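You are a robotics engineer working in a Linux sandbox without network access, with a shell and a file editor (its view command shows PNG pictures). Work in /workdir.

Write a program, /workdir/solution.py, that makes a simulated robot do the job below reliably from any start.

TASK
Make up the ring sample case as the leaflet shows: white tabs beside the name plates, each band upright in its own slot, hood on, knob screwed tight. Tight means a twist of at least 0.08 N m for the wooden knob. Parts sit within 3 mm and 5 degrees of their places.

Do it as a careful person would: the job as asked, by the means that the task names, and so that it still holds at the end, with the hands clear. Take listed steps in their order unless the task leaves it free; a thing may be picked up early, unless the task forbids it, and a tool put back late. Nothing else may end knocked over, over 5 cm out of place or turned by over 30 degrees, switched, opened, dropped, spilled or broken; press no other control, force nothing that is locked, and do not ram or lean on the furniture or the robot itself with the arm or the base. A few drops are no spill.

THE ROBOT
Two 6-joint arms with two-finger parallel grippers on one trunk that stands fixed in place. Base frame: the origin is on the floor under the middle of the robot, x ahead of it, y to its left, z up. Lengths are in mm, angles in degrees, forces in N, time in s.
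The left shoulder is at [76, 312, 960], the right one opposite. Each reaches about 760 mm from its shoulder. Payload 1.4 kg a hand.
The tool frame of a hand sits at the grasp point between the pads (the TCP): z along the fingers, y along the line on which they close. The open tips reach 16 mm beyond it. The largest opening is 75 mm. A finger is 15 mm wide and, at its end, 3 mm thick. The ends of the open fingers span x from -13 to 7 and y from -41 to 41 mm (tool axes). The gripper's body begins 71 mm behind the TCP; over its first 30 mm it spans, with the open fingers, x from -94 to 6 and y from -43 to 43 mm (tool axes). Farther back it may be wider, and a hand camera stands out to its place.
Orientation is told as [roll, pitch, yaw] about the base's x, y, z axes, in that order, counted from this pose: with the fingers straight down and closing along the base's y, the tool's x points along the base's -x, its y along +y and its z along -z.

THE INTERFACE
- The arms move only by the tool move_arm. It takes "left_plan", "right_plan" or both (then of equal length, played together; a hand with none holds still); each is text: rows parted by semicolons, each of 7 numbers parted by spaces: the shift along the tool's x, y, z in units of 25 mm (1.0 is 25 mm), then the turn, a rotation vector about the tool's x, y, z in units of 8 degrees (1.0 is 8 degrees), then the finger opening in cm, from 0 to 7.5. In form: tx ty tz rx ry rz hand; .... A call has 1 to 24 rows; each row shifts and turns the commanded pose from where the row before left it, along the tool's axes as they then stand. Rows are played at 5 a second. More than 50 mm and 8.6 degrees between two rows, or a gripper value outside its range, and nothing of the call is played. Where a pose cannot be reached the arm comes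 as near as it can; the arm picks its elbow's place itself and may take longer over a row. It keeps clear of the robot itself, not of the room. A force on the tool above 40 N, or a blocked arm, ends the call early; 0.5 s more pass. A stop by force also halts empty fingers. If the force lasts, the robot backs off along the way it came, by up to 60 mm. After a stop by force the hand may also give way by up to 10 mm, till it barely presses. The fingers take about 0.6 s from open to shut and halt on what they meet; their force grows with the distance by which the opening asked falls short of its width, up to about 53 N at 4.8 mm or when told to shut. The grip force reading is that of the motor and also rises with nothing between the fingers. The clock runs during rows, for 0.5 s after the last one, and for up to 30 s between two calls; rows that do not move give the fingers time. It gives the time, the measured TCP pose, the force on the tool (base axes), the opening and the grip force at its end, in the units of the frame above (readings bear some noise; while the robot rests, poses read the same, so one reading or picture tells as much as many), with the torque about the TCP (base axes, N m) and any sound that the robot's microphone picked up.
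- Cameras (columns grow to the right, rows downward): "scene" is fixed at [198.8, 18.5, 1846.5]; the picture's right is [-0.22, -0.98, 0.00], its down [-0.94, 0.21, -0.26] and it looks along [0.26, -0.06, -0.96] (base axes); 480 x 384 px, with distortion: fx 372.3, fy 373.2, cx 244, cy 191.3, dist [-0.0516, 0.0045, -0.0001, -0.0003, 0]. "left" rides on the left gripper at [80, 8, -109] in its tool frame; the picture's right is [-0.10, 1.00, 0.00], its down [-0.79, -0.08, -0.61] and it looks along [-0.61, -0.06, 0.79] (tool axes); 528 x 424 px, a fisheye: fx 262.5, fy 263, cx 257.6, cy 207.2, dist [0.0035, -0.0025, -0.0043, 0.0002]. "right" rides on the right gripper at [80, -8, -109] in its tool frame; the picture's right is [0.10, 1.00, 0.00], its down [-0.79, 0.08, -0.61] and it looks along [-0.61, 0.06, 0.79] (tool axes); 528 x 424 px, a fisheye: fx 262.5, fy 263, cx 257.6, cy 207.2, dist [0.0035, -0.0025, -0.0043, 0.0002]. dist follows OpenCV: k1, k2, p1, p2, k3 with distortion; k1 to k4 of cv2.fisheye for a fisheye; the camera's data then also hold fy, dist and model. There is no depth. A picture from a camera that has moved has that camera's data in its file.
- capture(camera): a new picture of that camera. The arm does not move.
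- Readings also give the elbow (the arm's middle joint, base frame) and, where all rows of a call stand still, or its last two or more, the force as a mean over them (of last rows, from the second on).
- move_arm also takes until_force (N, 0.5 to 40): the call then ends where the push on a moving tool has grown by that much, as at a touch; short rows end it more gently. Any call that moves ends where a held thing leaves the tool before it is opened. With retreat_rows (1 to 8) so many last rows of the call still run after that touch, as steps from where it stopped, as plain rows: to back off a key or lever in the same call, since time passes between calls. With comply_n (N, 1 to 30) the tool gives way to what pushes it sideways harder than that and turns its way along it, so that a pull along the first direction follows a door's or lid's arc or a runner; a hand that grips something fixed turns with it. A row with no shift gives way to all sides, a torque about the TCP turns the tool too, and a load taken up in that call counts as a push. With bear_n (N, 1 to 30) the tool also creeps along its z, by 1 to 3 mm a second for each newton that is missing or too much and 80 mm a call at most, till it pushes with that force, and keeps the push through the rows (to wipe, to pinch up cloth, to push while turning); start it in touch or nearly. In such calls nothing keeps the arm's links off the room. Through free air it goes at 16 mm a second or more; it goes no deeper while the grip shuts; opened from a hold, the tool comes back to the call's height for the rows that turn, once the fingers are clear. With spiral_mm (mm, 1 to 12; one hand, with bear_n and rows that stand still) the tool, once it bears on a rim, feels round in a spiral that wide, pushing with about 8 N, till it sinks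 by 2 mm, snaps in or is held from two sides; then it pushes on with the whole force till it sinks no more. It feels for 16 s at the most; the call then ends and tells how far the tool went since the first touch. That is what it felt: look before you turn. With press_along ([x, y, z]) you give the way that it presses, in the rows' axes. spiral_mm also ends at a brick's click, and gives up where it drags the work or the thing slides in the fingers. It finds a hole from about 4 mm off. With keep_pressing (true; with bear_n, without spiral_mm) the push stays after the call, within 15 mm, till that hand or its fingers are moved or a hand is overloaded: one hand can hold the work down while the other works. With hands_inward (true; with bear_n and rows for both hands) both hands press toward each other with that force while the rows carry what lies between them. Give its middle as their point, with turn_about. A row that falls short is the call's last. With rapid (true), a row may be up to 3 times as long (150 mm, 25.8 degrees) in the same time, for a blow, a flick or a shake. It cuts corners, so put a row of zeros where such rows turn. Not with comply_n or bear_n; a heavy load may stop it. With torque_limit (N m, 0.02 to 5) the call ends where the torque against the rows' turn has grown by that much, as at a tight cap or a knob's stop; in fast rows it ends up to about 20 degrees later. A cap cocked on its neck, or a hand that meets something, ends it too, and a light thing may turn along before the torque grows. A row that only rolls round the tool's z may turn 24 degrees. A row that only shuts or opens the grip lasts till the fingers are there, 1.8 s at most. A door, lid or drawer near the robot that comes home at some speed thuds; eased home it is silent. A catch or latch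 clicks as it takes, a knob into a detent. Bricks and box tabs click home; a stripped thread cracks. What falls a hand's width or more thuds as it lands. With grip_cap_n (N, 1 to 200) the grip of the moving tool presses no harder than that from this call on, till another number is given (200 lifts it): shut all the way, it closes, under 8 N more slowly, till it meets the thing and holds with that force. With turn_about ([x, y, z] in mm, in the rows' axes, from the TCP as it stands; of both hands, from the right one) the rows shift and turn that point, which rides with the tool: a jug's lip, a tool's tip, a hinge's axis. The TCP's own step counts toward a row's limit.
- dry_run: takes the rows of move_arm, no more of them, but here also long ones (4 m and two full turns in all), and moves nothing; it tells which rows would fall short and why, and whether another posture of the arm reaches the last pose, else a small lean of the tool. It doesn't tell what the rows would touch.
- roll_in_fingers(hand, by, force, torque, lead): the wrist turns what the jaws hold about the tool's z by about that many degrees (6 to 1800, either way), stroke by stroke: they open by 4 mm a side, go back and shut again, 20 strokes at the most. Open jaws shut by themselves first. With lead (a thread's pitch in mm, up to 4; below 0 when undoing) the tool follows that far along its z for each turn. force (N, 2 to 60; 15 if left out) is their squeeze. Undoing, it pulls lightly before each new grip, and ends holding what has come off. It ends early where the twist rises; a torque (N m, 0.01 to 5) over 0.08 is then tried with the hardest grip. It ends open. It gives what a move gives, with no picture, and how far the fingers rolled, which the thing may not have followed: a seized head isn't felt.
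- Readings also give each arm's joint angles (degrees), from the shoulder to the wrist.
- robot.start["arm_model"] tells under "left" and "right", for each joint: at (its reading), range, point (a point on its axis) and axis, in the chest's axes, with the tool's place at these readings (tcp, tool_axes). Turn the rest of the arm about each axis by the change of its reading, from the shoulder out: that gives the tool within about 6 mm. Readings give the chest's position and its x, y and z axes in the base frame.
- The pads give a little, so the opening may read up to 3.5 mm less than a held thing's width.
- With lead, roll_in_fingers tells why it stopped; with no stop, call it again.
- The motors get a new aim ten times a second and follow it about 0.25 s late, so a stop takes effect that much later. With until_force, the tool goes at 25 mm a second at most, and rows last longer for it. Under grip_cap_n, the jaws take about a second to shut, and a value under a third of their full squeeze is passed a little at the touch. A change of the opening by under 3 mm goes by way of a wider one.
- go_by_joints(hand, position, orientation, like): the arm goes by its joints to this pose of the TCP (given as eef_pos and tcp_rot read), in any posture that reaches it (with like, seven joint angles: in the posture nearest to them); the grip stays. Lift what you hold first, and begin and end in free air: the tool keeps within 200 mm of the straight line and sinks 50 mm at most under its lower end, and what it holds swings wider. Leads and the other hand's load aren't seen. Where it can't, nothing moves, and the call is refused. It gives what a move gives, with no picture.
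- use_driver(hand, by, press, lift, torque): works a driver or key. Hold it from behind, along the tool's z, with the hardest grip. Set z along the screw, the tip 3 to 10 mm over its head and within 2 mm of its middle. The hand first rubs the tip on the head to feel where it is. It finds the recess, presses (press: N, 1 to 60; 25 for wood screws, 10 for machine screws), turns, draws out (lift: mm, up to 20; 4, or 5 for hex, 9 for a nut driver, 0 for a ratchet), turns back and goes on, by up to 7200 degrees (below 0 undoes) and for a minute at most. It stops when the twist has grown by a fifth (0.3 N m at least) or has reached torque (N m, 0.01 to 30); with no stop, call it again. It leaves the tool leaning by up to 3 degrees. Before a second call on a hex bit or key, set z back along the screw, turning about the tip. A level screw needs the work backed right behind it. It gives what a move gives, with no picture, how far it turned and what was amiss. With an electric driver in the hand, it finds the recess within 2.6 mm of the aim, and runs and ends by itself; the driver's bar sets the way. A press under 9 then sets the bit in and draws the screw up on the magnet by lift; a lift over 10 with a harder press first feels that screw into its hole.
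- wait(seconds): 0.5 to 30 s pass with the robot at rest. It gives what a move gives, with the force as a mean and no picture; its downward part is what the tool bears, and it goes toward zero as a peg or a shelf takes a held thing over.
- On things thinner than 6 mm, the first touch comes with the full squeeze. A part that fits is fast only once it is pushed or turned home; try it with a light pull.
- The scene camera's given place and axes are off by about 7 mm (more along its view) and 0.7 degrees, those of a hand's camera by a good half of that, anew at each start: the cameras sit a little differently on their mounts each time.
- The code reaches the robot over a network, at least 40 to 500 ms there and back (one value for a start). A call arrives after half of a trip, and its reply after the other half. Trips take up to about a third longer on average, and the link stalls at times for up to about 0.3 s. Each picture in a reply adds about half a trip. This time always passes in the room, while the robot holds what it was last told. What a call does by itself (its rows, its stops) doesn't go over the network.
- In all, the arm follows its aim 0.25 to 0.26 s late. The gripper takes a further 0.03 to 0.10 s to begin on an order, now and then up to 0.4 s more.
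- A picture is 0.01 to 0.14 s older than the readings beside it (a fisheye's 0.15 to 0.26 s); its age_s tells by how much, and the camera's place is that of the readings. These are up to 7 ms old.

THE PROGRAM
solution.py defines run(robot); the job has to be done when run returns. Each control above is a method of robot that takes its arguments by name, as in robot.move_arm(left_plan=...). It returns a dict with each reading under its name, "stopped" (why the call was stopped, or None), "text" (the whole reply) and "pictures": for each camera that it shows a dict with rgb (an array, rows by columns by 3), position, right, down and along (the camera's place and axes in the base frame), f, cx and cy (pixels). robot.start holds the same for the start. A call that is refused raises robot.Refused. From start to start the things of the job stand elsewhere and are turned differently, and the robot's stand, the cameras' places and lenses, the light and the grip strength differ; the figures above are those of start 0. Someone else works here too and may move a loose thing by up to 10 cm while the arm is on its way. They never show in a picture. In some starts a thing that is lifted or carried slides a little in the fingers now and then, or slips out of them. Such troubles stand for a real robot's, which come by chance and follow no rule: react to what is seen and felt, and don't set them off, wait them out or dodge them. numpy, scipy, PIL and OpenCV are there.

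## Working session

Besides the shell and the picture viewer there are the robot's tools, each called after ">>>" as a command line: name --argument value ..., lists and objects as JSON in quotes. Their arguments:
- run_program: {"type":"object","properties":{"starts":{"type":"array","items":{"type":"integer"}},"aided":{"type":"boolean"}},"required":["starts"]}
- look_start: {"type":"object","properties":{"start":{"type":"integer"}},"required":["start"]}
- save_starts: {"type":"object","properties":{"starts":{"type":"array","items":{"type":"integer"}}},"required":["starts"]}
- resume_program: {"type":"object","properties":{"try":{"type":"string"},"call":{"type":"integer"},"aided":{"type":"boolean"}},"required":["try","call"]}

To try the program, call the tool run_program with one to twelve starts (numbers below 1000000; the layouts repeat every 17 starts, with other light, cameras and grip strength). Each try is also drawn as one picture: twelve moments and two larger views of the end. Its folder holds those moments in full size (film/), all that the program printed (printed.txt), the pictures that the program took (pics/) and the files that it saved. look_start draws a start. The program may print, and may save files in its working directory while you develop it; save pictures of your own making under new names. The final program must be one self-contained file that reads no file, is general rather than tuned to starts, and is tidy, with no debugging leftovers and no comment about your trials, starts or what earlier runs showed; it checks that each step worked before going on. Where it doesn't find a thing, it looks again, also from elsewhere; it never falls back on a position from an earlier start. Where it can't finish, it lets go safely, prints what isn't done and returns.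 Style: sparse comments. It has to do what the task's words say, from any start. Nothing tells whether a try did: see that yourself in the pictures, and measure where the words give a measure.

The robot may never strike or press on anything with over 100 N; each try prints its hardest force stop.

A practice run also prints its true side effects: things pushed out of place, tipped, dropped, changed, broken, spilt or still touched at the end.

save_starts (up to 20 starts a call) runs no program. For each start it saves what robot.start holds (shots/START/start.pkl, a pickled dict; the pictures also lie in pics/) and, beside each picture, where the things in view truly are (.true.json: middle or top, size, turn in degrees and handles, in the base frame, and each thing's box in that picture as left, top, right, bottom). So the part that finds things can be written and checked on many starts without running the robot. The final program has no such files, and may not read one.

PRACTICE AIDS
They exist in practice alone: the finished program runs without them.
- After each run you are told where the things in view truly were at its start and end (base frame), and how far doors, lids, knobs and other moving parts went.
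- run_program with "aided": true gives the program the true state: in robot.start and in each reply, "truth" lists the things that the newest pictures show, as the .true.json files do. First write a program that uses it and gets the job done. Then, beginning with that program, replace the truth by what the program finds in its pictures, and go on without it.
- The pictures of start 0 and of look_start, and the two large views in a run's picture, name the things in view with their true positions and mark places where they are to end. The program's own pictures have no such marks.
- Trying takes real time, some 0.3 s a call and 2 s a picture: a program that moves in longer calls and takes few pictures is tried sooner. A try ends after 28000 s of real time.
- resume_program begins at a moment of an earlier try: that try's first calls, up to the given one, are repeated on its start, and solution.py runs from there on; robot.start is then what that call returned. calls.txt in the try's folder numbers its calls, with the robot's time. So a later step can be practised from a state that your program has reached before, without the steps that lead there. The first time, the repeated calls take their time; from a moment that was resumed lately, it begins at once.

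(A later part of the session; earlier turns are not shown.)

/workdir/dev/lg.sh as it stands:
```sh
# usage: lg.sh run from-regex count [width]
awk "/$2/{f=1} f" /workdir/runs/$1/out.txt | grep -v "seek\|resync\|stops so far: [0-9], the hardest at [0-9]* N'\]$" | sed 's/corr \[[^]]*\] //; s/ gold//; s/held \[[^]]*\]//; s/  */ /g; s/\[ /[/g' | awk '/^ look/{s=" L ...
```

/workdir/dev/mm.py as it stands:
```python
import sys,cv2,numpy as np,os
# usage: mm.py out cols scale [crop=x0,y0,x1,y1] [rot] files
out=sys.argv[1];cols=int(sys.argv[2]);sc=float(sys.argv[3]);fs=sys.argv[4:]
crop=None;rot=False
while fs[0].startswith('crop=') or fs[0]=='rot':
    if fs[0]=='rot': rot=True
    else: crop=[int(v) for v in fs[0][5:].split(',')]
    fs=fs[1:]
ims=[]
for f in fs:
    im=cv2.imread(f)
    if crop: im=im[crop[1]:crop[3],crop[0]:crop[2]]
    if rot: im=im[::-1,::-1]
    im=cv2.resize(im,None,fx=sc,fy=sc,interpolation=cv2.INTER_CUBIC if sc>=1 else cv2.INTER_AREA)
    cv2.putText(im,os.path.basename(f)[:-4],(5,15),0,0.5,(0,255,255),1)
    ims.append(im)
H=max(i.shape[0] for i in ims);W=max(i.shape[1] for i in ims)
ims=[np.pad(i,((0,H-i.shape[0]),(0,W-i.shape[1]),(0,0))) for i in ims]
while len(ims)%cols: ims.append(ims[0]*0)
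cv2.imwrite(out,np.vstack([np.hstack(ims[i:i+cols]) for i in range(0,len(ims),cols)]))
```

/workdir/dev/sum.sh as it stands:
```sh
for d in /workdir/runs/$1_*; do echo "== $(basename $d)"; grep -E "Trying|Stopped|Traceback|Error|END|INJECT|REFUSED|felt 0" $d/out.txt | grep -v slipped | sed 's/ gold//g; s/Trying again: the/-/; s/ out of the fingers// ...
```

>>> run_program --starts '[153,154,155,156,157,158,159,160,161,162,163,164]'

```text
start 153: the program ran to its end; ended at 1764 s after 987 calls; force stops 0; side effects: none; picture: runs/034_start153/film.png
truly, at the start (base frame, mm): wooden case base middle [467.0, 6.0, 750.0], turned -86.0 degrees; blue velvet bar middle [401.0, 269.0, 750.0], turned -102.0 degrees; rose gold name plate middle [579.0, -316.0, 760.0], turned -91.0 degrees; medium rose gold band middle [601.0, 366.0, 756.0], turned -100.0 degrees; wide rose gold band middle [539.0, 259.0, 756.0], turned -100.0 degrees; red velvet bar middle [342.0, 375.0, 750.0], turned -89.0 degrees; yellow gold name plate middle [581.0, -220.0, 760.0], turned -91.0 degrees; medium yellow gold band middle [550.0, 316.0, 756.0], turned -100.0 degrees; wide yellow gold band middle [518.0, 380.0, 756.0], turned -100.0 degrees; green velvet bar middle [750.0, 341.0, 750.0], turned 106.0 degrees; white gold name plate middle [580.0, -268.0, 760.0], turned -91.0 degrees; medium white gold band middle [498.0, 266.0, 756.0], turned -100.0 degrees; wide white gold band middle [591.0, 309.0, 756.0], turned -100.0 degrees; clear hood middle [430.0, -240.0, 768.0], turned -104.0 degrees; wooden knob middle [560.0, -156.0, 752.0], turned -70.0 degrees; pink box middle [408.0, -510.0, 752.0], turned -96.0 degrees
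truly, at the end (base frame, mm): wooden case base middle [467.0, 6.0, 750.0], turned -86.0 degrees; blue velvet bar middle [421.0, -15.0, 762.0], turned -87.0 degrees; rose gold name plate middle [416.0, 68.0, 766.0], turned -86.0 degrees; narrow rose gold band middle [420.0, 26.0, 774.0], turned 3.0 degrees; medium rose gold band middle [421.0, -15.0, 774.0], turned 3.0 degrees; wide rose gold band middle [424.0, -54.0, 774.0], turned 3.0 degrees; red velvet bar middle [469.0, -12.0, 762.0], turned -87.0 degrees; yellow gold name plate middle [463.0, 71.0, 766.0], turned -86.0 degrees; narrow yellow gold band middle [467.0, 28.0, 774.0], turned 3.0 degrees; medium yellow gold band middle [468.0, -12.0, 774.0], turned 4.0 degrees; wide yellow gold band middle [471.0, -52.0, 774.0], turned -177.0 degrees; green velvet bar middle [516.0, -10.0, 762.0], turned -87.0 degrees; white gold name plate middle [510.0, 74.0, 766.0], turned -86.0 degrees; narrow white gold band middle [513.0, 30.0, 774.0], turned 3.0 degrees; medium white gold band middle [515.0, -9.0, 774.0], turned 3.0 degrees; wide white gold band middle [517.0, -50.0, 773.0], turned 3.0 degrees

start 154: the program ran to its end; ended at 2760 s after 1371 calls; force stops 0; side effects: none; picture: runs/034_start154/film.png
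truly, at the start (base frame, mm): wooden case base middle [486.0, -14.0, 750.0], turned -80.0 degrees; blue velvet bar middle [372.0, 229.0, 750.0], turned 73.0 degrees; rose gold name plate middle [571.0, -374.0, 760.0], turned -86.0 degrees; medium rose gold band middle [576.0, 259.0, 756.0], turned -89.0 degrees; wide rose gold band middle [536.0, 143.0, 756.0], turned -89.0 degrees; red velvet bar middle [279.0, 161.0, 750.0], turned 90.0 degrees; yellow gold name plate middle [565.0, -278.0, 760.0], turned -86.0 degrees; medium yellow gold band middle [535.0, 201.0, 756.0], turned -89.0 degrees; wide yellow gold band middle [492.0, 258.0, 756.0], turned -89.0 degrees; green velvet bar middle [714.0, 243.0, 750.0], turned 136.0 degrees; white gold name plate middle [568.0, -326.0, 760.0], turned -86.0 degrees; medium white gold band middle [494.0, 142.0, 756.0], turned -89.0 degrees; wide white gold band middle [577.0, 201.0, 756.0], turned -89.0 degrees; clear hood middle [388.0, -296.0, 768.0], turned -74.0 degrees; wooden knob middle [556.0, -173.0, 752.0], turned 130.0 degrees; slotted strip middle [568.0, -326.0, 747.0], turned -86.0 degrees
truly, at the end (base frame, mm): wooden case base middle [488.0, -13.0, 750.0], turned -80.0 degrees; blue velvet bar middle [444.0, -39.0, 762.0], turned -80.0 degrees; rose gold name plate middle [431.0, 43.0, 766.0], turned 99.0 degrees; narrow rose gold band middle [439.0, 1.0, 773.0], turned 10.0 degrees; medium rose gold band middle [443.0, -39.0, 774.0], turned -170.0 degrees; wide rose gold band middle [450.0, -78.0, 773.0], turned 10.0 degrees; red velvet bar middle [491.0, -31.0, 762.0], turned -80.0 degrees; yellow gold name plate middle [477.0, 51.0, 766.0], turned 99.0 degrees; narrow yellow gold band middle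 [484.0, 8.0, 774.0], turned -170.0 degrees; medium yellow gold band middle [490.0, -32.0, 774.0], turned 10.0 degrees; wide yellow gold band middle [498.0, -71.0, 774.0], turned 9.0 degrees; green velvet bar middle [537.0, -24.0, 762.0], turned -80.0 degrees; white gold name plate middle [523.0, 59.0, 766.0], turned -80.0 degrees; narrow white gold band middle [530.0, 16.0, 774.0], turned 10.0 degrees; medium white gold band middle [537.0, -24.0, 774.0], turned 9.0 degrees; wide white gold band middle [545.0, -63.0, 774.0], turned -170.0 degrees
truly, parts that move: mailer left front ear turns from 90 (shut) to 0 (open) degrees: -0 at the start, -0 to -0 on the way, -0 at the end

start 155: the program ran to its end; ended at 1640 s after 794 calls; force stops 0; side effects: none; picture: runs/034_start155/film.png
truly, at the start (base frame, mm): wooden case base middle [279.0, 8.0, 750.0], turned 178.0 degrees; blue velvet bar middle [244.0, 193.0, 750.0], turned -86.0 degrees; rose gold name plate middle [450.0, -237.0, 760.0], turned -74.0 degrees; narrow rose gold band middle [406.0, 245.0, 756.0], turned -96.0 degrees; medium rose gold band middle [496.0, 294.0, 756.0], turned -96.0 degrees; wide rose gold band middle [442.0, 183.0, 756.0], turned -96.0 degrees; red velvet bar middle [299.0, 351.0, 750.0], turned -77.0 degrees; yellow gold name plate middle [424.0, -145.0, 760.0], turned -74.0 degrees; narrow yellow gold band middle [483.0, 179.0, 756.0], turned -96.0 degrees; medium yellow gold band middle [448.0, 241.0, 756.0], turned -96.0 degrees; wide yellow gold band middle [412.0, 303.0, 756.0], turned -96.0 degrees; green velvet bar middle [323.0, 176.0, 750.0], turned -89.0 degrees; white gold name plate middle [437.0, -191.0, 760.0], turned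 -74.0 degrees; narrow white gold band middle [454.0, 299.0, 756.0], turned -96.0 degrees; medium white gold band middle [400.0, 188.0, 756.0], turned -96.0 degrees; wide white gold band middle [490.0, 236.0, 756.0], turned -96.0 degrees
truly, at the end (base frame, mm): wooden case base middle [279.0, 9.0, 750.0], turned 178.0 degrees; blue velvet bar middle [261.0, 57.0, 762.0], turned 178.0 degrees; rose gold name plate middle [346.0, 53.0, 766.0], turned -2.0 degrees; red velvet bar middle [259.0, 9.0, 762.0], turned 178.0 degrees; yellow gold name plate middle [343.0, 6.0, 766.0], turned -2.0 degrees; green velvet bar middle [259.0, -38.0, 762.0], turned 178.0 degrees; white gold name plate middle [342.0, -41.0, 766.0], turned -2.0 degrees; clear hood middle [279.0, 9.0, 780.0], turned -3.0 degrees; wooden knob middle [279.0, 9.0, 812.0], turned 94.0 degrees; pink box middle [258.0, -560.0, 752.0], turned -96.0 degrees; teal box middle [348.0, -540.0, 752.0], turned -87.0 degrees; tin middle [438.0, -560.0, 750.0], turned -90.0 degrees; mailer left inner wall middle [287.0, -687.0, 741.0], turned to 0.0 degrees (shut 90.0, open 0.0); mailer left wall top middle [287.0, -714.0, 741.0], turned to 0.0 degrees (shut 90.0, open 0.0); mailer left outer wall middle [287.0, -742.0, 741.0], turned to -0.0 degrees (shut 90.0, open 0.0); mailer left front ear middle [214.0, -749.0, 741.0], turned to -0.0 degrees (shut 90.0, open 0.0)
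truly, parts that move: mailer left inner wall turns from 90 (shut) to 0 (open) degrees: 0 at the start, 0 to 0 on the way, 0 at the end; mailer left wall top turns from 90 (shut) to 0 (open) degrees: 0 at the start, 0 to 0 on the way, 0 at the end; mailer left outer wall turns from 90 (shut) to 0 (open) degrees: -0 at the start, -0 to -0 on the way, -0 at the end; mailer left front ear turns from 90 (shut) to 0 (open) degrees: -0 at the start, -0 to -0 on the way, -0 at the end

start 156: the program ran to its end; ended at 1672 s after 918 calls; force stops 0; side effects: none; picture: runs/034_start156/film.png
truly, at the start (base frame, mm): wooden case base middle [498.0, -17.0, 750.0], turned 1.0 degrees; blue velvet bar middle [489.0, 358.0, 750.0], turned 4.0 degrees; rose gold name plate middle [548.0, -378.0, 760.0], turned -95.0 degrees; wide rose gold band middle [551.0, 144.0, 756.0], turned -94.0 degrees; red velvet bar middle [366.0, 266.0, 750.0], turned 24.0 degrees; yellow gold name plate middle [557.0, -282.0, 760.0], turned -95.0 degrees; medium yellow gold band middle [556.0, 202.0, 756.0], turned -94.0 degrees; wide yellow gold band middle [518.0, 263.0, 756.0], turned -94.0 degrees; green velvet bar middle [325.0, 147.0, 750.0], turned 37.0 degrees; white gold name plate middle [553.0, -330.0, 760.0], turned -95.0 degrees; medium white gold band middle [509.0, 147.0, 756.0], turned -94.0 degrees; wide white gold band middle [598.0, 199.0, 756.0], turned -94.0 degrees; clear hood middle [387.0, -234.0, 768.0], turned 160.0 degrees; wooden knob middle [568.0, -140.0, 752.0], turned 89.0 degrees; slotted strip middle [553.0, -330.0, 747.0], turned -95.0 degrees; black drying rack middle [556.0, 202.0, 747.0], turned -94.0 degrees
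truly, at the end (base frame, mm): wooden case base middle [498.0, -18.0, 750.0], turned 0.0 degrees; blue velvet bar middle [517.0, -65.0, 762.0], turned 0.0 degrees; rose gold name plate middle [433.0, -65.0, 766.0], turned 0.0 degrees; narrow rose gold band middle [477.0, -64.0, 774.0], turned -90.0 degrees; medium rose gold band middle [517.0, -64.0, 774.0], turned -90.0 degrees; wide rose gold band middle [557.0, -63.0, 774.0], turned 90.0 degrees; red velvet bar middle [516.0, -18.0, 762.0], turned 0.0 degrees; yellow gold name plate middle [432.0, -19.0, 766.0], turned 0.0 degrees; narrow yellow gold band middle [476.0, -17.0, 774.0], turned -90.0 degrees; medium yellow gold band middle [516.0, -19.0, 774.0], turned 91.0 degrees; wide yellow gold band middle [557.0, -18.0, 774.0], turned -90.0 degrees; green velvet bar middle [516.0, 29.0, 762.0], turned 0.0 degrees; white gold name plate middle [433.0, 28.0, 766.0], turned 180.0 degrees; narrow white gold band middle [476.0, 27.0, 774.0], turned -90.0 degrees; medium white gold band middle [516.0, 30.0, 773.0], turned -90.0 degrees; wide white gold band middle [556.0, 29.0, 774.0], turned 89.0 degrees

start 157: the program ran to its end; ended at 2110 s after 1183 calls; force stops 0; side effects: none; picture: runs/034_start157/film.png
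truly, at the start (base frame, mm): wooden case base middle [474.0, 16.0, 750.0], turned 180.0 degrees; blue velvet bar middle [435.0, 196.0, 750.0], turned 100.0 degrees; rose gold name plate middle [565.0, -328.0, 760.0], turned -118.0 degrees; medium rose gold band middle [646.0, 285.0, 756.0], turned -106.0 degrees; wide rose gold band middle [574.0, 184.0, 756.0], turned -106.0 degrees; red velvet bar middle [356.0, 223.0, 750.0], turned 90.0 degrees; yellow gold name plate middle [611.0, -244.0, 760.0], turned -118.0 degrees; medium yellow gold band middle [590.0, 240.0, 756.0], turned -106.0 degrees; wide yellow gold band middle [565.0, 308.0, 756.0], turned -106.0 degrees; green velvet bar middle [397.0, 423.0, 750.0], turned 24.0 degrees; white gold name plate middle [588.0, -286.0, 760.0], turned -118.0 degrees; medium white gold band middle [534.0, 196.0, 756.0], turned -106.0 degrees; wide white gold band middle [630.0, 229.0, 756.0], turned -106.0 degrees; clear hood middle [435.0, -312.0, 768.0], turned 83.0 degrees; wooden knob middle [434.0, -163.0, 752.0], turned 112.0 degrees; slotted strip middle [588.0, -286.0, 747.0], turned -118.0 degrees
truly, at the end (base frame, mm): wooden case base middle [474.0, 16.0, 750.0], turned 179.0 degrees; blue velvet bar middle [456.0, 64.0, 762.0], turned 180.0 degrees; rose gold name plate middle [540.0, 62.0, 766.0], turned 179.0 degrees; narrow rose gold band middle [496.0, 63.0, 774.0], turned -90.0 degrees; medium rose gold band middle [456.0, 64.0, 774.0], turned -90.0 degrees; wide rose gold band middle [416.0, 63.0, 774.0], turned -90.0 degrees; red velvet bar middle [455.0, 16.0, 762.0], turned 180.0 degrees; yellow gold name plate middle [539.0, 15.0, 766.0], turned 179.0 degrees; narrow yellow gold band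 middle [494.0, 17.0, 774.0], turned -90.0 degrees; medium yellow gold band middle [454.0, 16.0, 774.0], turned -90.0 degrees; wide yellow gold band middle [415.0, 15.0, 774.0], turned -90.0 degrees; green velvet bar middle [454.0, -31.0, 762.0], turned 180.0 degrees; white gold name plate middle [538.0, -32.0, 766.0], turned 180.0 degrees; narrow white gold band middle [494.0, -32.0, 774.0], turned -90.0 degrees; medium white gold band middle [454.0, -32.0, 774.0], turned -91.0 degrees; wide white gold band middle [414.0, -31.0, 774.0], turned -91.0 degrees

start 158: the program ran to its end; ended at 2337 s after 994 calls; force stops 0; side effects: none; picture: runs/034_start158/film.png
truly, at the start (base frame, mm): wooden case base middle [351.0, 24.0, 750.0], turned 156.0 degrees; blue velvet bar middle [296.0, 237.0, 750.0], turned -84.0 degrees; rose gold name plate middle [562.0, -208.0, 760.0], turned -86.0 degrees; narrow rose gold band middle [455.0, 241.0, 756.0], turned -87.0 degrees; medium rose gold band middle [536.0, 303.0, 756.0], turned -87.0 degrees; wide rose gold band middle [500.0, 186.0, 756.0], turned -87.0 degrees; red velvet bar middle [544.0, 377.0, 750.0], turned 165.0 degrees; yellow gold name plate middle [555.0, -112.0, 760.0], turned -86.0 degrees; medium yellow gold band middle [497.0, 243.0, 756.0], turned -87.0 degrees; wide yellow gold band middle [452.0, 299.0, 756.0], turned -87.0 degrees; green velvet bar middle [390.0, 296.0, 750.0], turned -79.0 degrees; white gold name plate middle [559.0, -160.0, 760.0], turned -86.0 degrees; narrow white gold band middle [494.0, 301.0, 756.0], turned -87.0 degrees; medium white gold band middle [458.0, 183.0, 756.0], turned -87.0 degrees; wide white gold band middle [539.0, 246.0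, 756.0], turned -87.0 degrees; clear hood middle [305.0, -229.0, 768.0], turned 69.0 degrees
truly, at the end (base frame, mm): wooden case base middle [353.0, 23.0, 750.0], turned 155.0 degrees; blue velvet bar middle [355.0, 75.0, 762.0], turned 156.0 degrees; rose gold name plate middle [432.0, 39.0, 766.0], turned -25.0 degrees; narrow rose gold band middle [391.0, 58.0, 774.0], turned -114.0 degrees; medium rose gold band middle [355.0, 76.0, 774.0], turned 66.0 degrees; wide rose gold band middle [319.0, 92.0, 774.0], turned 66.0 degrees; red velvet bar middle [336.0, 32.0, 762.0], turned 155.0 degrees; yellow gold name plate middle [412.0, -4.0, 766.0], turned -25.0 degrees; narrow yellow gold band middle [371.0, 15.0, 774.0], turned 66.0 degrees; medium yellow gold band middle [336.0, 32.0, 774.0], turned -114.0 degrees; wide yellow gold band middle [299.0, 49.0, 774.0], turned -114.0 degrees; green velvet bar middle [316.0, -11.0, 762.0], turned 156.0 degrees; white gold name plate middle [393.0, -47.0, 766.0], turned -25.0 degrees; narrow white gold band middle [352.0, -27.0, 774.0], turned -114.0 degrees; medium white gold band middle [315.0, -11.0, 774.0], turned -114.0 degrees; wide white gold band middle [280.0, 5.0, 774.0], turned 66.0 degrees

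start 159: the program ran to its end; ended at 1831 s after 848 calls; force stops 0; side effects: none; picture: runs/034_start159/film.png
truly, at the start (base frame, mm): wooden case base middle [360.0, 136.0, 750.0], turned 178.0 degrees; blue velvet bar middle [295.0, 299.0, 750.0], turned -48.0 degrees; rose gold name plate middle [498.0, -161.0, 760.0], turned -77.0 degrees; narrow rose gold band middle [420.0, 382.0, 756.0], turned -88.0 degrees; medium rose gold band middle [501.0, 443.0, 756.0], turned -88.0 degrees; wide rose gold band middle [464.0, 326.0, 756.0], turned -88.0 degrees; red velvet bar middle [251.0, 445.0, 750.0], turned -123.0 degrees; yellow gold name plate middle [477.0, -68.0, 760.0], turned -77.0 degrees; medium yellow gold band middle [462.0, 384.0, 756.0], turned -88.0 degrees; wide yellow gold band middle [417.0, 440.0, 756.0], turned -88.0 degrees; green velvet bar middle [411.0, 538.0, 750.0], turned 162.0 degrees; white gold name plate middle [488.0, -114.0, 760.0], turned -77.0 degrees; medium white gold band middle [422.0, 324.0, 756.0], turned -88.0 degrees; wide white gold band middle [504.0, 385.0, 756.0], turned -88.0 degrees; clear hood middle [303.0, -139.0, 768.0], turned -81.0 degrees; wooden knob middle [507.0, 19.0, 752.0], turned -134.0 degrees
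truly, at the end (base frame, mm): wooden case base middle [362.0, 136.0, 750.0], turned 178.0 degrees; blue velvet bar middle [345.0, 183.0, 762.0], turned 178.0 degrees; rose gold name plate middle [429.0, 180.0, 766.0], turned -2.0 degrees; narrow rose gold band middle [384.0, 182.0, 773.0], turned 88.0 degrees; medium rose gold band middle [345.0, 183.0, 773.0], turned 88.0 degrees; wide rose gold band middle [305.0, 184.0, 774.0], turned -92.0 degrees; red velvet bar middle [343.0, 136.0, 762.0], turned 178.0 degrees; yellow gold name plate middle [427.0, 134.0, 766.0], turned -2.0 degrees; narrow yellow gold band middle [383.0, 135.0, 773.0], turned -92.0 degrees; medium yellow gold band middle [344.0, 135.0, 774.0], turned -92.0 degrees; wide yellow gold band middle [304.0, 136.0, 773.0], turned 88.0 degrees; green velvet bar middle [342.0, 90.0, 762.0], turned 178.0 degrees; white gold name plate middle [425.0, 86.0, 766.0], turned 178.0 degrees; narrow white gold band middle [381.0, 88.0, 773.0], turned 88.0 degrees; medium white gold band middle [341.0, 90.0, 774.0], turned -92.0 degrees; wide white gold band middle [302.0, 91.0, 773.0], turned 88.0 degrees

start 160: the program ran to its end; ended at 1471 s after 756 calls; force stops 0; side effects: none; picture: runs/034_start160/film.png
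truly, at the start (base frame, mm): wooden case base middle [306.0, 49.0, 750.0], turned -102.0 degrees; blue velvet bar middle [275.0, 284.0, 750.0], turned -106.0 degrees; rose gold name plate middle [501.0, -269.0, 760.0], turned -74.0 degrees; narrow rose gold band middle [381.0, 268.0, 756.0], turned -80.0 degrees; medium rose gold band middle [454.0, 340.0, 756.0], turned -80.0 degrees; wide rose gold band middle [432.0, 219.0, 756.0], turned -80.0 degrees; red velvet bar middle [198.0, 277.0, 750.0], turned 83.0 degrees; yellow gold name plate middle [473.0, -177.0, 760.0], turned -74.0 degrees; narrow yellow gold band middle [474.0, 226.0, 756.0], turned -80.0 degrees; medium yellow gold band middle [422.0, 276.0, 756.0], turned -80.0 degrees; wide yellow gold band middle [371.0, 326.0, 756.0], turned -80.0 degrees; green velvet bar middle [248.0, 389.0, 750.0], turned 3.0 degrees; white gold name plate middle [487.0, -223.0, 760.0], turned -74.0 degrees; narrow white gold band middle [412.0, 333.0, 756.0], turned -80.0 degrees; medium white gold band middle [391.0, 211.0, 756.0], turned -80.0 degrees; wide white gold band middle [464.0, 283.0, 756.0], turned -80.0 degrees
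truly, at the end (base frame, mm): wooden case base middle [306.0, 49.0, 750.0], turned -102.0 degrees; blue velvet bar middle [255.0, 39.0, 762.0], turned -102.0 degrees; rose gold name plate middle [273.0, 123.0, 766.0], turned 78.0 degrees; narrow rose gold band middle [264.0, 78.0, 773.0], turned -13.0 degrees; medium rose gold band middle [255.0, 39.0, 773.0], turned -13.0 degrees; wide rose gold band middle [247.0, 0.0, 774.0], turned -12.0 degrees; red velvet bar middle [302.0, 30.0, 762.0], turned -102.0 degrees; yellow gold name plate middle [319.0, 112.0, 766.0], turned -102.0 degrees; medium yellow gold band middle [301.0, 30.0, 774.0], turned -13.0 degrees; wide yellow gold band middle [293.0, -9.0, 774.0], turned -12.0 degrees; green velvet bar middle [348.0, 20.0, 762.0], turned -102.0 degrees; white gold name plate middle [365.0, 103.0, 766.0], turned -102.0 degrees; medium white gold band middle [349.0, 20.0, 773.0], turned -12.0 degrees; wide white gold band middle [341.0, -20.0, 774.0], turned -11.0 degrees; clear hood middle [306.0, 49.0, 780.0], turned -103.0 degrees; wooden knob middle [306.0, 49.0, 812.0], turned 170.0 degrees
truly, parts that move: mailer left inner wall turns from 90 (shut) to 0 (open) degrees: 0 at the start, 0 to 0 on the way, 0 at the end; mailer left wall top turns from 90 (shut) to 0 (open) degrees: 0 at the start, 0 to 0 on the way, 0 at the end; mailer left lid wing turns from 90 (shut) to 0 (open) degrees: 0 at the start, 0 to 0 on the way, 0 at the end

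start 161: the program ran to its end; ended at 1557 s after 724 calls; force stops 0; side effects: none; picture: runs/034_start161/film.png
truly, at the start (base frame, mm): wooden case base middle [395.0, 105.0, 750.0], turned 74.0 degrees; blue velvet bar middle [383.0, 442.0, 750.0], turned -88.0 degrees; rose gold name plate middle [525.0, -198.0, 760.0], turned -94.0 degrees; medium rose gold band middle [571.0, 421.0, 756.0], turned -86.0 degrees; wide rose gold band middle [537.0, 302.0, 756.0], turned -86.0 degrees; red velvet bar middle [297.0, 443.0, 750.0], turned 72.0 degrees; yellow gold name plate middle [532.0, -102.0, 760.0], turned -94.0 degrees; medium yellow gold band middle [533.0, 360.0, 756.0], turned -86.0 degrees; wide yellow gold band middle [487.0, 415.0, 756.0], turned -86.0 degrees; green velvet bar middle [381.0, 302.0, 750.0], turned -96.0 degrees; white gold name plate middle [528.0, -150.0, 760.0], turned -94.0 degrees; medium white gold band middle [495.0, 299.0, 756.0], turned -86.0 degrees; wide white gold band middle [575.0, 363.0, 756.0], turned -86.0 degrees; clear hood middle [367.0, -161.0, 768.0], turned 83.0 degrees; wooden knob middle [548.0, 22.0, 752.0], turned 18.0 degrees; slotted strip middle [528.0, -150.0, 747.0], turned -94.0 degrees
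truly, at the end (base frame, mm): wooden case base middle [395.0, 105.0, 750.0], turned 74.0 degrees; blue velvet bar middle [445.0, 110.0, 762.0], turned 74.0 degrees; rose gold name plate middle [422.0, 30.0, 766.0], turned -106.0 degrees; narrow rose gold band middle [434.0, 72.0, 773.0], turned -16.0 degrees; medium rose gold band middle [445.0, 110.0, 774.0], turned -16.0 degrees; wide rose gold band middle [455.0, 149.0, 774.0], turned -15.0 degrees; red velvet bar middle [400.0, 124.0, 762.0], turned 74.0 degrees; yellow gold name plate middle [377.0, 42.0, 766.0], turned -106.0 degrees; narrow yellow gold band middle [390.0, 86.0, 773.0], turned 164.0 degrees; wide yellow gold band middle [411.0, 163.0, 774.0], turned -16.0 degrees; green velvet bar middle [354.0, 135.0, 762.0], turned 74.0 degrees; white gold name plate middle [332.0, 55.0, 766.0], turned -106.0 degrees; narrow white gold band middle [344.0, 96.0, 773.0], turned -16.0 degrees; medium white gold band middle [355.0, 135.0, 774.0], turned -16.0 degrees; wide white gold band middle [366.0, 173.0, 773.0], turned -16.0 degrees; clear hood middle [395.0, 105.0, 780.0], turned -106.0 degrees

start 162: the program ran to its end; ended at 1811 s after 893 calls; force stops 0; side effects: none; picture: runs/034_start162/film.png
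truly, at the start (base frame, mm): wooden case base middle [393.0, -49.0, 750.0], turned -167.0 degrees; blue velvet bar middle [412.0, 232.0, 750.0], turned 46.0 degrees; rose gold name plate middle [553.0, -383.0, 760.0], turned -79.0 degrees; narrow rose gold band middle [510.0, 165.0, 756.0], turned -82.0 degrees; medium rose gold band middle [584.0, 235.0, 756.0], turned -82.0 degrees; wide rose gold band middle [560.0, 114.0, 756.0], turned -82.0 degrees; red velvet bar middle [366.0, 99.0, 750.0], turned -4.0 degrees; yellow gold name plate middle [535.0, -288.0, 760.0], turned -79.0 degrees; medium yellow gold band middle [551.0, 171.0, 756.0], turned -82.0 degrees; wide yellow gold band middle [501.0, 223.0, 756.0], turned -82.0 degrees; green velvet bar middle [443.0, 425.0, 750.0], turned -56.0 degrees; white gold name plate middle [544.0, -336.0, 760.0], turned -79.0 degrees; narrow white gold band middle [543.0, 229.0, 756.0], turned -82.0 degrees; medium white gold band middle [518.0, 108.0, 756.0], turned -82.0 degrees; wide white gold band middle [593.0, 178.0, 756.0], turned -82.0 degrees; clear hood middle [397.0, -296.0, 768.0], turned -85.0 degrees
truly, at the end (base frame, mm): wooden case base middle [393.0, -48.0, 750.0], turned -167.0 degrees; blue velvet bar middle [364.0, -7.0, 762.0], turned -168.0 degrees; narrow rose gold band middle [403.0, 2.0, 774.0], turned -78.0 degrees; medium rose gold band middle [364.0, -8.0, 774.0], turned 102.0 degrees; wide rose gold band middle [325.0, -16.0, 774.0], turned -77.0 degrees; red velvet bar middle [374.0, -52.0, 762.0], turned -168.0 degrees; narrow yellow gold band middle [413.0, -45.0, 773.0], turned -78.0 degrees; medium yellow gold band middle [374.0, -53.0, 774.0], turned -78.0 degrees;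 wide yellow gold band middle [335.0, -61.0, 774.0], turned -77.0 degrees; green velvet bar middle [384.0, -98.0, 762.0], turned -168.0 degrees; white gold name plate middle [467.0, -81.0, 766.0], turned 13.0 degrees; narrow white gold band middle [423.0, -90.0, 774.0], turned -77.0 degrees; medium white gold band middle [384.0, -98.0, 774.0], turned -77.0 degrees; wide white gold band middle [345.0, -106.0, 774.0], turned -77.0 degrees; clear hood middle [393.0, -48.0, 780.0], turned 12.0 degrees; wooden knob middle [393.0, -48.0, 812.0], turned -157.0 degrees

start 163: the program ran to its end; ended at 2086 s after 1032 calls; force stops 0; side effects: none; picture: runs/034_start163/film.png
truly, at the start (base frame, mm): wooden case base middle [408.0, -3.0, 750.0], turned 162.0 degrees; blue velvet bar middle [361.0, 175.0, 750.0], turned 172.0 degrees; rose gold name plate middle [608.0, -277.0, 760.0], turned -92.0 degrees; wide rose gold band middle [555.0, 197.0, 756.0], turned -86.0 degrees; red velvet bar middle [326.0, 300.0, 750.0], turned 57.0 degrees; yellow gold name plate middle [612.0, -181.0, 760.0], turned -92.0 degrees; wide yellow gold band middle [505.0, 310.0, 756.0], turned -86.0 degrees; green velvet bar middle [567.0, -65.0, 750.0], turned 94.0 degrees; white gold name plate middle [610.0, -229.0, 760.0], turned -92.0 degrees; medium white gold band middle [513.0, 194.0, 756.0], turned -86.0 degrees; wide white gold band middle [593.0, 258.0, 756.0], turned -86.0 degrees; clear hood middle [380.0, -282.0, 768.0], turned -107.0 degrees; wooden knob middle [523.0, -214.0, 752.0], turned -154.0 degrees; black drying rack middle [551.0, 255.0, 747.0], turned -86.0 degrees; slotted strip middle [610.0, -229.0, 747.0], turned -92.0 degrees
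truly, at the end (base frame, mm): wooden case base middle [408.0, -3.0, 750.0], turned 161.0 degrees; blue velvet bar middle [405.0, 48.0, 762.0], turned 161.0 degrees; rose gold name plate middle [485.0, 21.0, 770.0], turned 163.0 degrees; narrow rose gold band middle [442.0, 35.0, 774.0], turned -109.0 degrees; medium rose gold band middle [404.0, 47.0, 774.0], turned 72.0 degrees; wide rose gold band middle [367.0, 61.0, 774.0], turned -109.0 degrees; red velvet bar middle [390.0, 4.0, 762.0], turned 161.0 degrees; yellow gold name plate middle [470.0, -24.0, 766.0], turned 161.0 degrees; narrow yellow gold band middle [427.0, -10.0, 774.0], turned -109.0 degrees; medium yellow gold band middle [389.0, 3.0, 773.0], turned -108.0 degrees; wide yellow gold band middle [352.0, 16.0, 774.0], turned -109.0 degrees; green velvet bar middle [374.0, -41.0, 762.0], turned 161.0 degrees; white gold name plate middle [455.0, -68.0, 766.0], turned -19.0 degrees; narrow white gold band middle [412.0, -55.0, 774.0], turned -108.0 degrees; medium white gold band middle [374.0, -40.0, 773.0], turned -109.0 degrees; wide white gold band middle [336.0, -28.0, 774.0], turned -108.0 degrees

start 164: the program ran to its end; ended at 2032 s after 1033 calls; force stops 0; side effects: none; picture: runs/034_start164/film.png
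truly, at the start (base frame, mm): wooden case base middle [417.0, 71.0, 750.0], turned -99.0 degrees; blue velvet bar middle [373.0, 305.0, 750.0], turned -90.0 degrees; rose gold name plate middle [542.0, -231.0, 760.0], turned -104.0 degrees; medium rose gold band middle [586.0, 347.0, 756.0], turned -88.0 degrees; wide rose gold band middle [548.0, 230.0, 756.0], turned -88.0 degrees; red velvet bar middle [313.0, 266.0, 750.0], turned -88.0 degrees; yellow gold name plate middle [565.0, -138.0, 760.0], turned -104.0 degrees; medium yellow gold band middle [546.0, 287.0, 756.0], turned -88.0 degrees; wide yellow gold band middle [502.0, 344.0, 756.0], turned -88.0 degrees; green velvet bar middle [430.0, 288.0, 750.0], turned 95.0 degrees; white gold name plate middle [554.0, -184.0, 760.0], turned -104.0 degrees; medium white gold band middle [506.0, 228.0, 756.0], turned -88.0 degrees; wide white gold band middle [588.0, 289.0, 756.0], turned -88.0 degrees; clear hood middle [393.0, -207.0, 768.0], turned -108.0 degrees; wooden knob middle [556.0, 76.0, 752.0], turned 126.0 degrees; slotted strip middle [554.0, -184.0, 747.0], turned -104.0 degrees
truly, at the end (base frame, mm): wooden case base middle [417.0, 72.0, 750.0], turned -100.0 degrees; blue velvet bar middle [368.0, 61.0, 762.0], turned -100.0 degrees; rose gold name plate middle [382.0, 144.0, 766.0], turned -100.0 degrees; narrow rose gold band middle [375.0, 100.0, 774.0], turned -10.0 degrees; medium rose gold band middle [369.0, 61.0, 774.0], turned -10.0 degrees; wide rose gold band middle [362.0, 21.0, 774.0], turned 170.0 degrees; red velvet bar middle [414.0, 53.0, 762.0], turned -100.0 degrees; yellow gold name plate middle [428.0, 136.0, 766.0], turned -100.0 degrees; narrow yellow gold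 band middle [422.0, 92.0, 774.0], turned 170.0 degrees; medium yellow gold band middle [415.0, 53.0, 774.0], turned 170.0 degrees; wide yellow gold band middle [409.0, 14.0, 774.0], turned -10.0 degrees; green velvet bar middle [460.0, 46.0, 762.0], turned -100.0 degrees; white gold name plate middle [474.0, 128.0, 766.0], turned -100.0 degrees; narrow white gold band middle [468.0, 85.0, 773.0], turned -10.0 degrees; medium white gold band middle [460.0, 46.0, 773.0], turned -10.0 degrees; wide white gold band middle [454.0, 6.0, 774.0], turned 170.0 degrees
```

```bash
cd /workdir/dev; sh sum.sh 034 600; sh lg.sh 034_start163 '===== rose gold plate' 24 170
```

```text
== 034_start153
2    felt 0.335;END 987 cpu 149;

== 034_start154
felt 0.247;felt 0.242;END 1371 cpu 171;

== 034_start155
felt 0.060;felt 0.258;felt 0.283;END 794 cpu 104;

== 034_start156
felt 0.198;felt 0.232;END 918 cpu 132;

== 034_start157
2 - hand did not come to rest at the medium yellow band;felt 0.215;felt 0.242;END 1183 cpu 186;

== 034_start158
- fingers felt 5.6 mm instead of the wide white band;- knob was hard to see;felt 0.315;felt 0.372;END 994 cpu 196;

== 034_start159
- fingers felt 5.5 mm instead of the wide white band;- fingers felt 20.1 mm instead of the hood;felt 0.310;felt 0.290;END 848 cpu 133;

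== 034_start160
felt 0.300;felt 0.260;END 756 cpu 118;

== 034_start161
- red bar was not where it had been;felt 0.242;felt 0.215;END 724 cpu 80;

== 034_start162
felt 0.255;felt 0.335;END 893 cpu 213;

== 034_start163
- hand did not come to rest at the narrow yellow band;2 - hand did not come to rest at the wide white band;felt 0.373;felt 0.358;END 1032 cpu 115;

== 034_start164
- fingers felt 5.6 mm instead of the wide white band;- knob was hard to see;felt 0.290;felt 0.302;END 1033 cpu 151;

===== rose plate call 248 t 458 cpu 33
 plan right w 4 direct at [603.8 -269.7 760. ] rpy [-0. -20. 88.2] lean 3.6 room 3.9 cpu 0
 L252r knob:0.85 rplate:0.47 settle True 4 [-6. 0. -8.4 0. 1.5 0.2] -> [0.2 3.2 -0.9 0. -0.2 0.3]
 L259r rplate:0.51 settle False 8 [-3. 1.1 -3.7 0.3 0.9 -0. ] -> [2.8 -0.3 3.9 -0.2 -1.1 -0.1]
 grip 3.4 22.7 q [1.2 74.4 29.2 70.1 17.4 83.4]
 L273r rplate:0.39 gap 3.4 settle True 6 [-1.1 1.7 -1.5 -0.3 0.1 0.3] -> [0.5 0.4 0.8 0.1 -0.2 -0. ]
 L281r rplate:0.45 gap 3.4 rel [2.1 0.9 9.1 0.3 -0.7 0.1]
 settle True 8 [1.8 0.2 0.8 0.1 -0.7 -0.1] -> [0.1 -0. -0.5 0.2 -0.2 0. ]
 L290r rplate:0.54 gap 3.4 rel [0.9 0. 10.5 0.1 0.1 0.3]
 settle True 8 [0.9 -0.3 -0.5 0.2 0.1 -0.3] -> [0.1 0.1 1.4 0.4 0.2 -0. ]
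 enc0 [-0.1 0.3 8.6 0.3 0.3 0. ]
 enc1 [4.5 1.5 0.4 0.2 -0.6 0.2]
 enc1 [4. 1.5 -2.8 0.3 -0.6 0.4]
 L301r gap 3.4 rel [4. 1.1 -2.3 0.3 -0.8 0.4]
 L305r rplate:0.63 rel [-0.2 -0.2 0.6 -0.4 -0.1 1.2]
 L309l L312l L316l assign [('wrband', 58, 0), ('mrband', -58, 42), ('nrband', 0, -42), ('wyband', -58, -42), ('myband', 0, 0), ('nyband', 58, 42), ('wwband', 0, 42), ('mw
===== wide rose band call 316 t 581 cpu 37
 plan left w 8.0 direct at [543.5 206.9 756. ] rpy [0. -6. -85.7] lean -6.6 room 3.1 cpu 0
 L319l wrband:0.36 L322l wrband:0.43 grip 7.4 44.9 q [-13.5 61.6 56.9 56.4 -9.4 -68.8]
 L329l wrband:0.68 gap 7.4 L332l wrband:0.75 gap 7.4 rel [0. -0.4 12.7 0.2 0.9 0.1]
 settle True 8 [0.7 0.1 -1.1 -0.8 0.5 -0.2] -> [-0.2 -0.3 -1.2 -0.8 0.6 0.2]
 enc0 [-0.7 0.3 12.7 0.3 0.9 -0.2]
 enc1 [0.3 -1.1 4.8 -0.1 -0. -0. ]
 enc1 [0.3 -0.9 2.1 0. -0.1 0.1]
```

```bash
cd /workdir/dev; R=/workdir/runs/034_start163; grep -A6 "===== inspect" $R/out.txt | cut -c1-250; n=$(grep -A1 "===== inspect" $R/out.txt | tail -1 | awk '{printf "%04d",$2}'); python mm.py a.png 3 1.3 crop=330,170,730,500 $R/o0259.jpg $R/o0273.jpg $R/o0290.jpg $R/o0301.jpg $R/o0305.jpg; python mm.py b.png 1 1 $R/o$n.jpg
```

```text
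===== inspect
 look 681 l corr [-0.2  0.8 -0. ] base:0.41 gbar:0.44 rbar:0.41 bbar:0.60 wplate:0.25 yplate:0.64 rplate:0.38 wrband:0.36 mrband:0.17 nrband:0.23 wyband:0.18 myband:0.17 nyband:0.20 wwband:0.38 mwband:0.49 nwband:0.56
     rel [-0.   0.5 -0.2  1.3  0.   1.7]
 look 684 l corr [-1.5  0.2 -0.9] base:0.69 gbar:0.27 rbar:0.23 bbar:0.27 wplate:0.55 mrband:0.83 nrband:0.14 wyband:0.75 myband:0.69 nyband:0.21
     rel [ 1.1 -1.1  1.  -2.4  0.  -0.5]
 look 687 l corr [-0.1 -0.1 -0.5] base:0.45 gbar:0.39 rbar:0.45 bbar:0.27 nrband:0.31 nyband:0.42
     rel [ 0.6 -1.   0.  -2.7  0.  -0.4]
```

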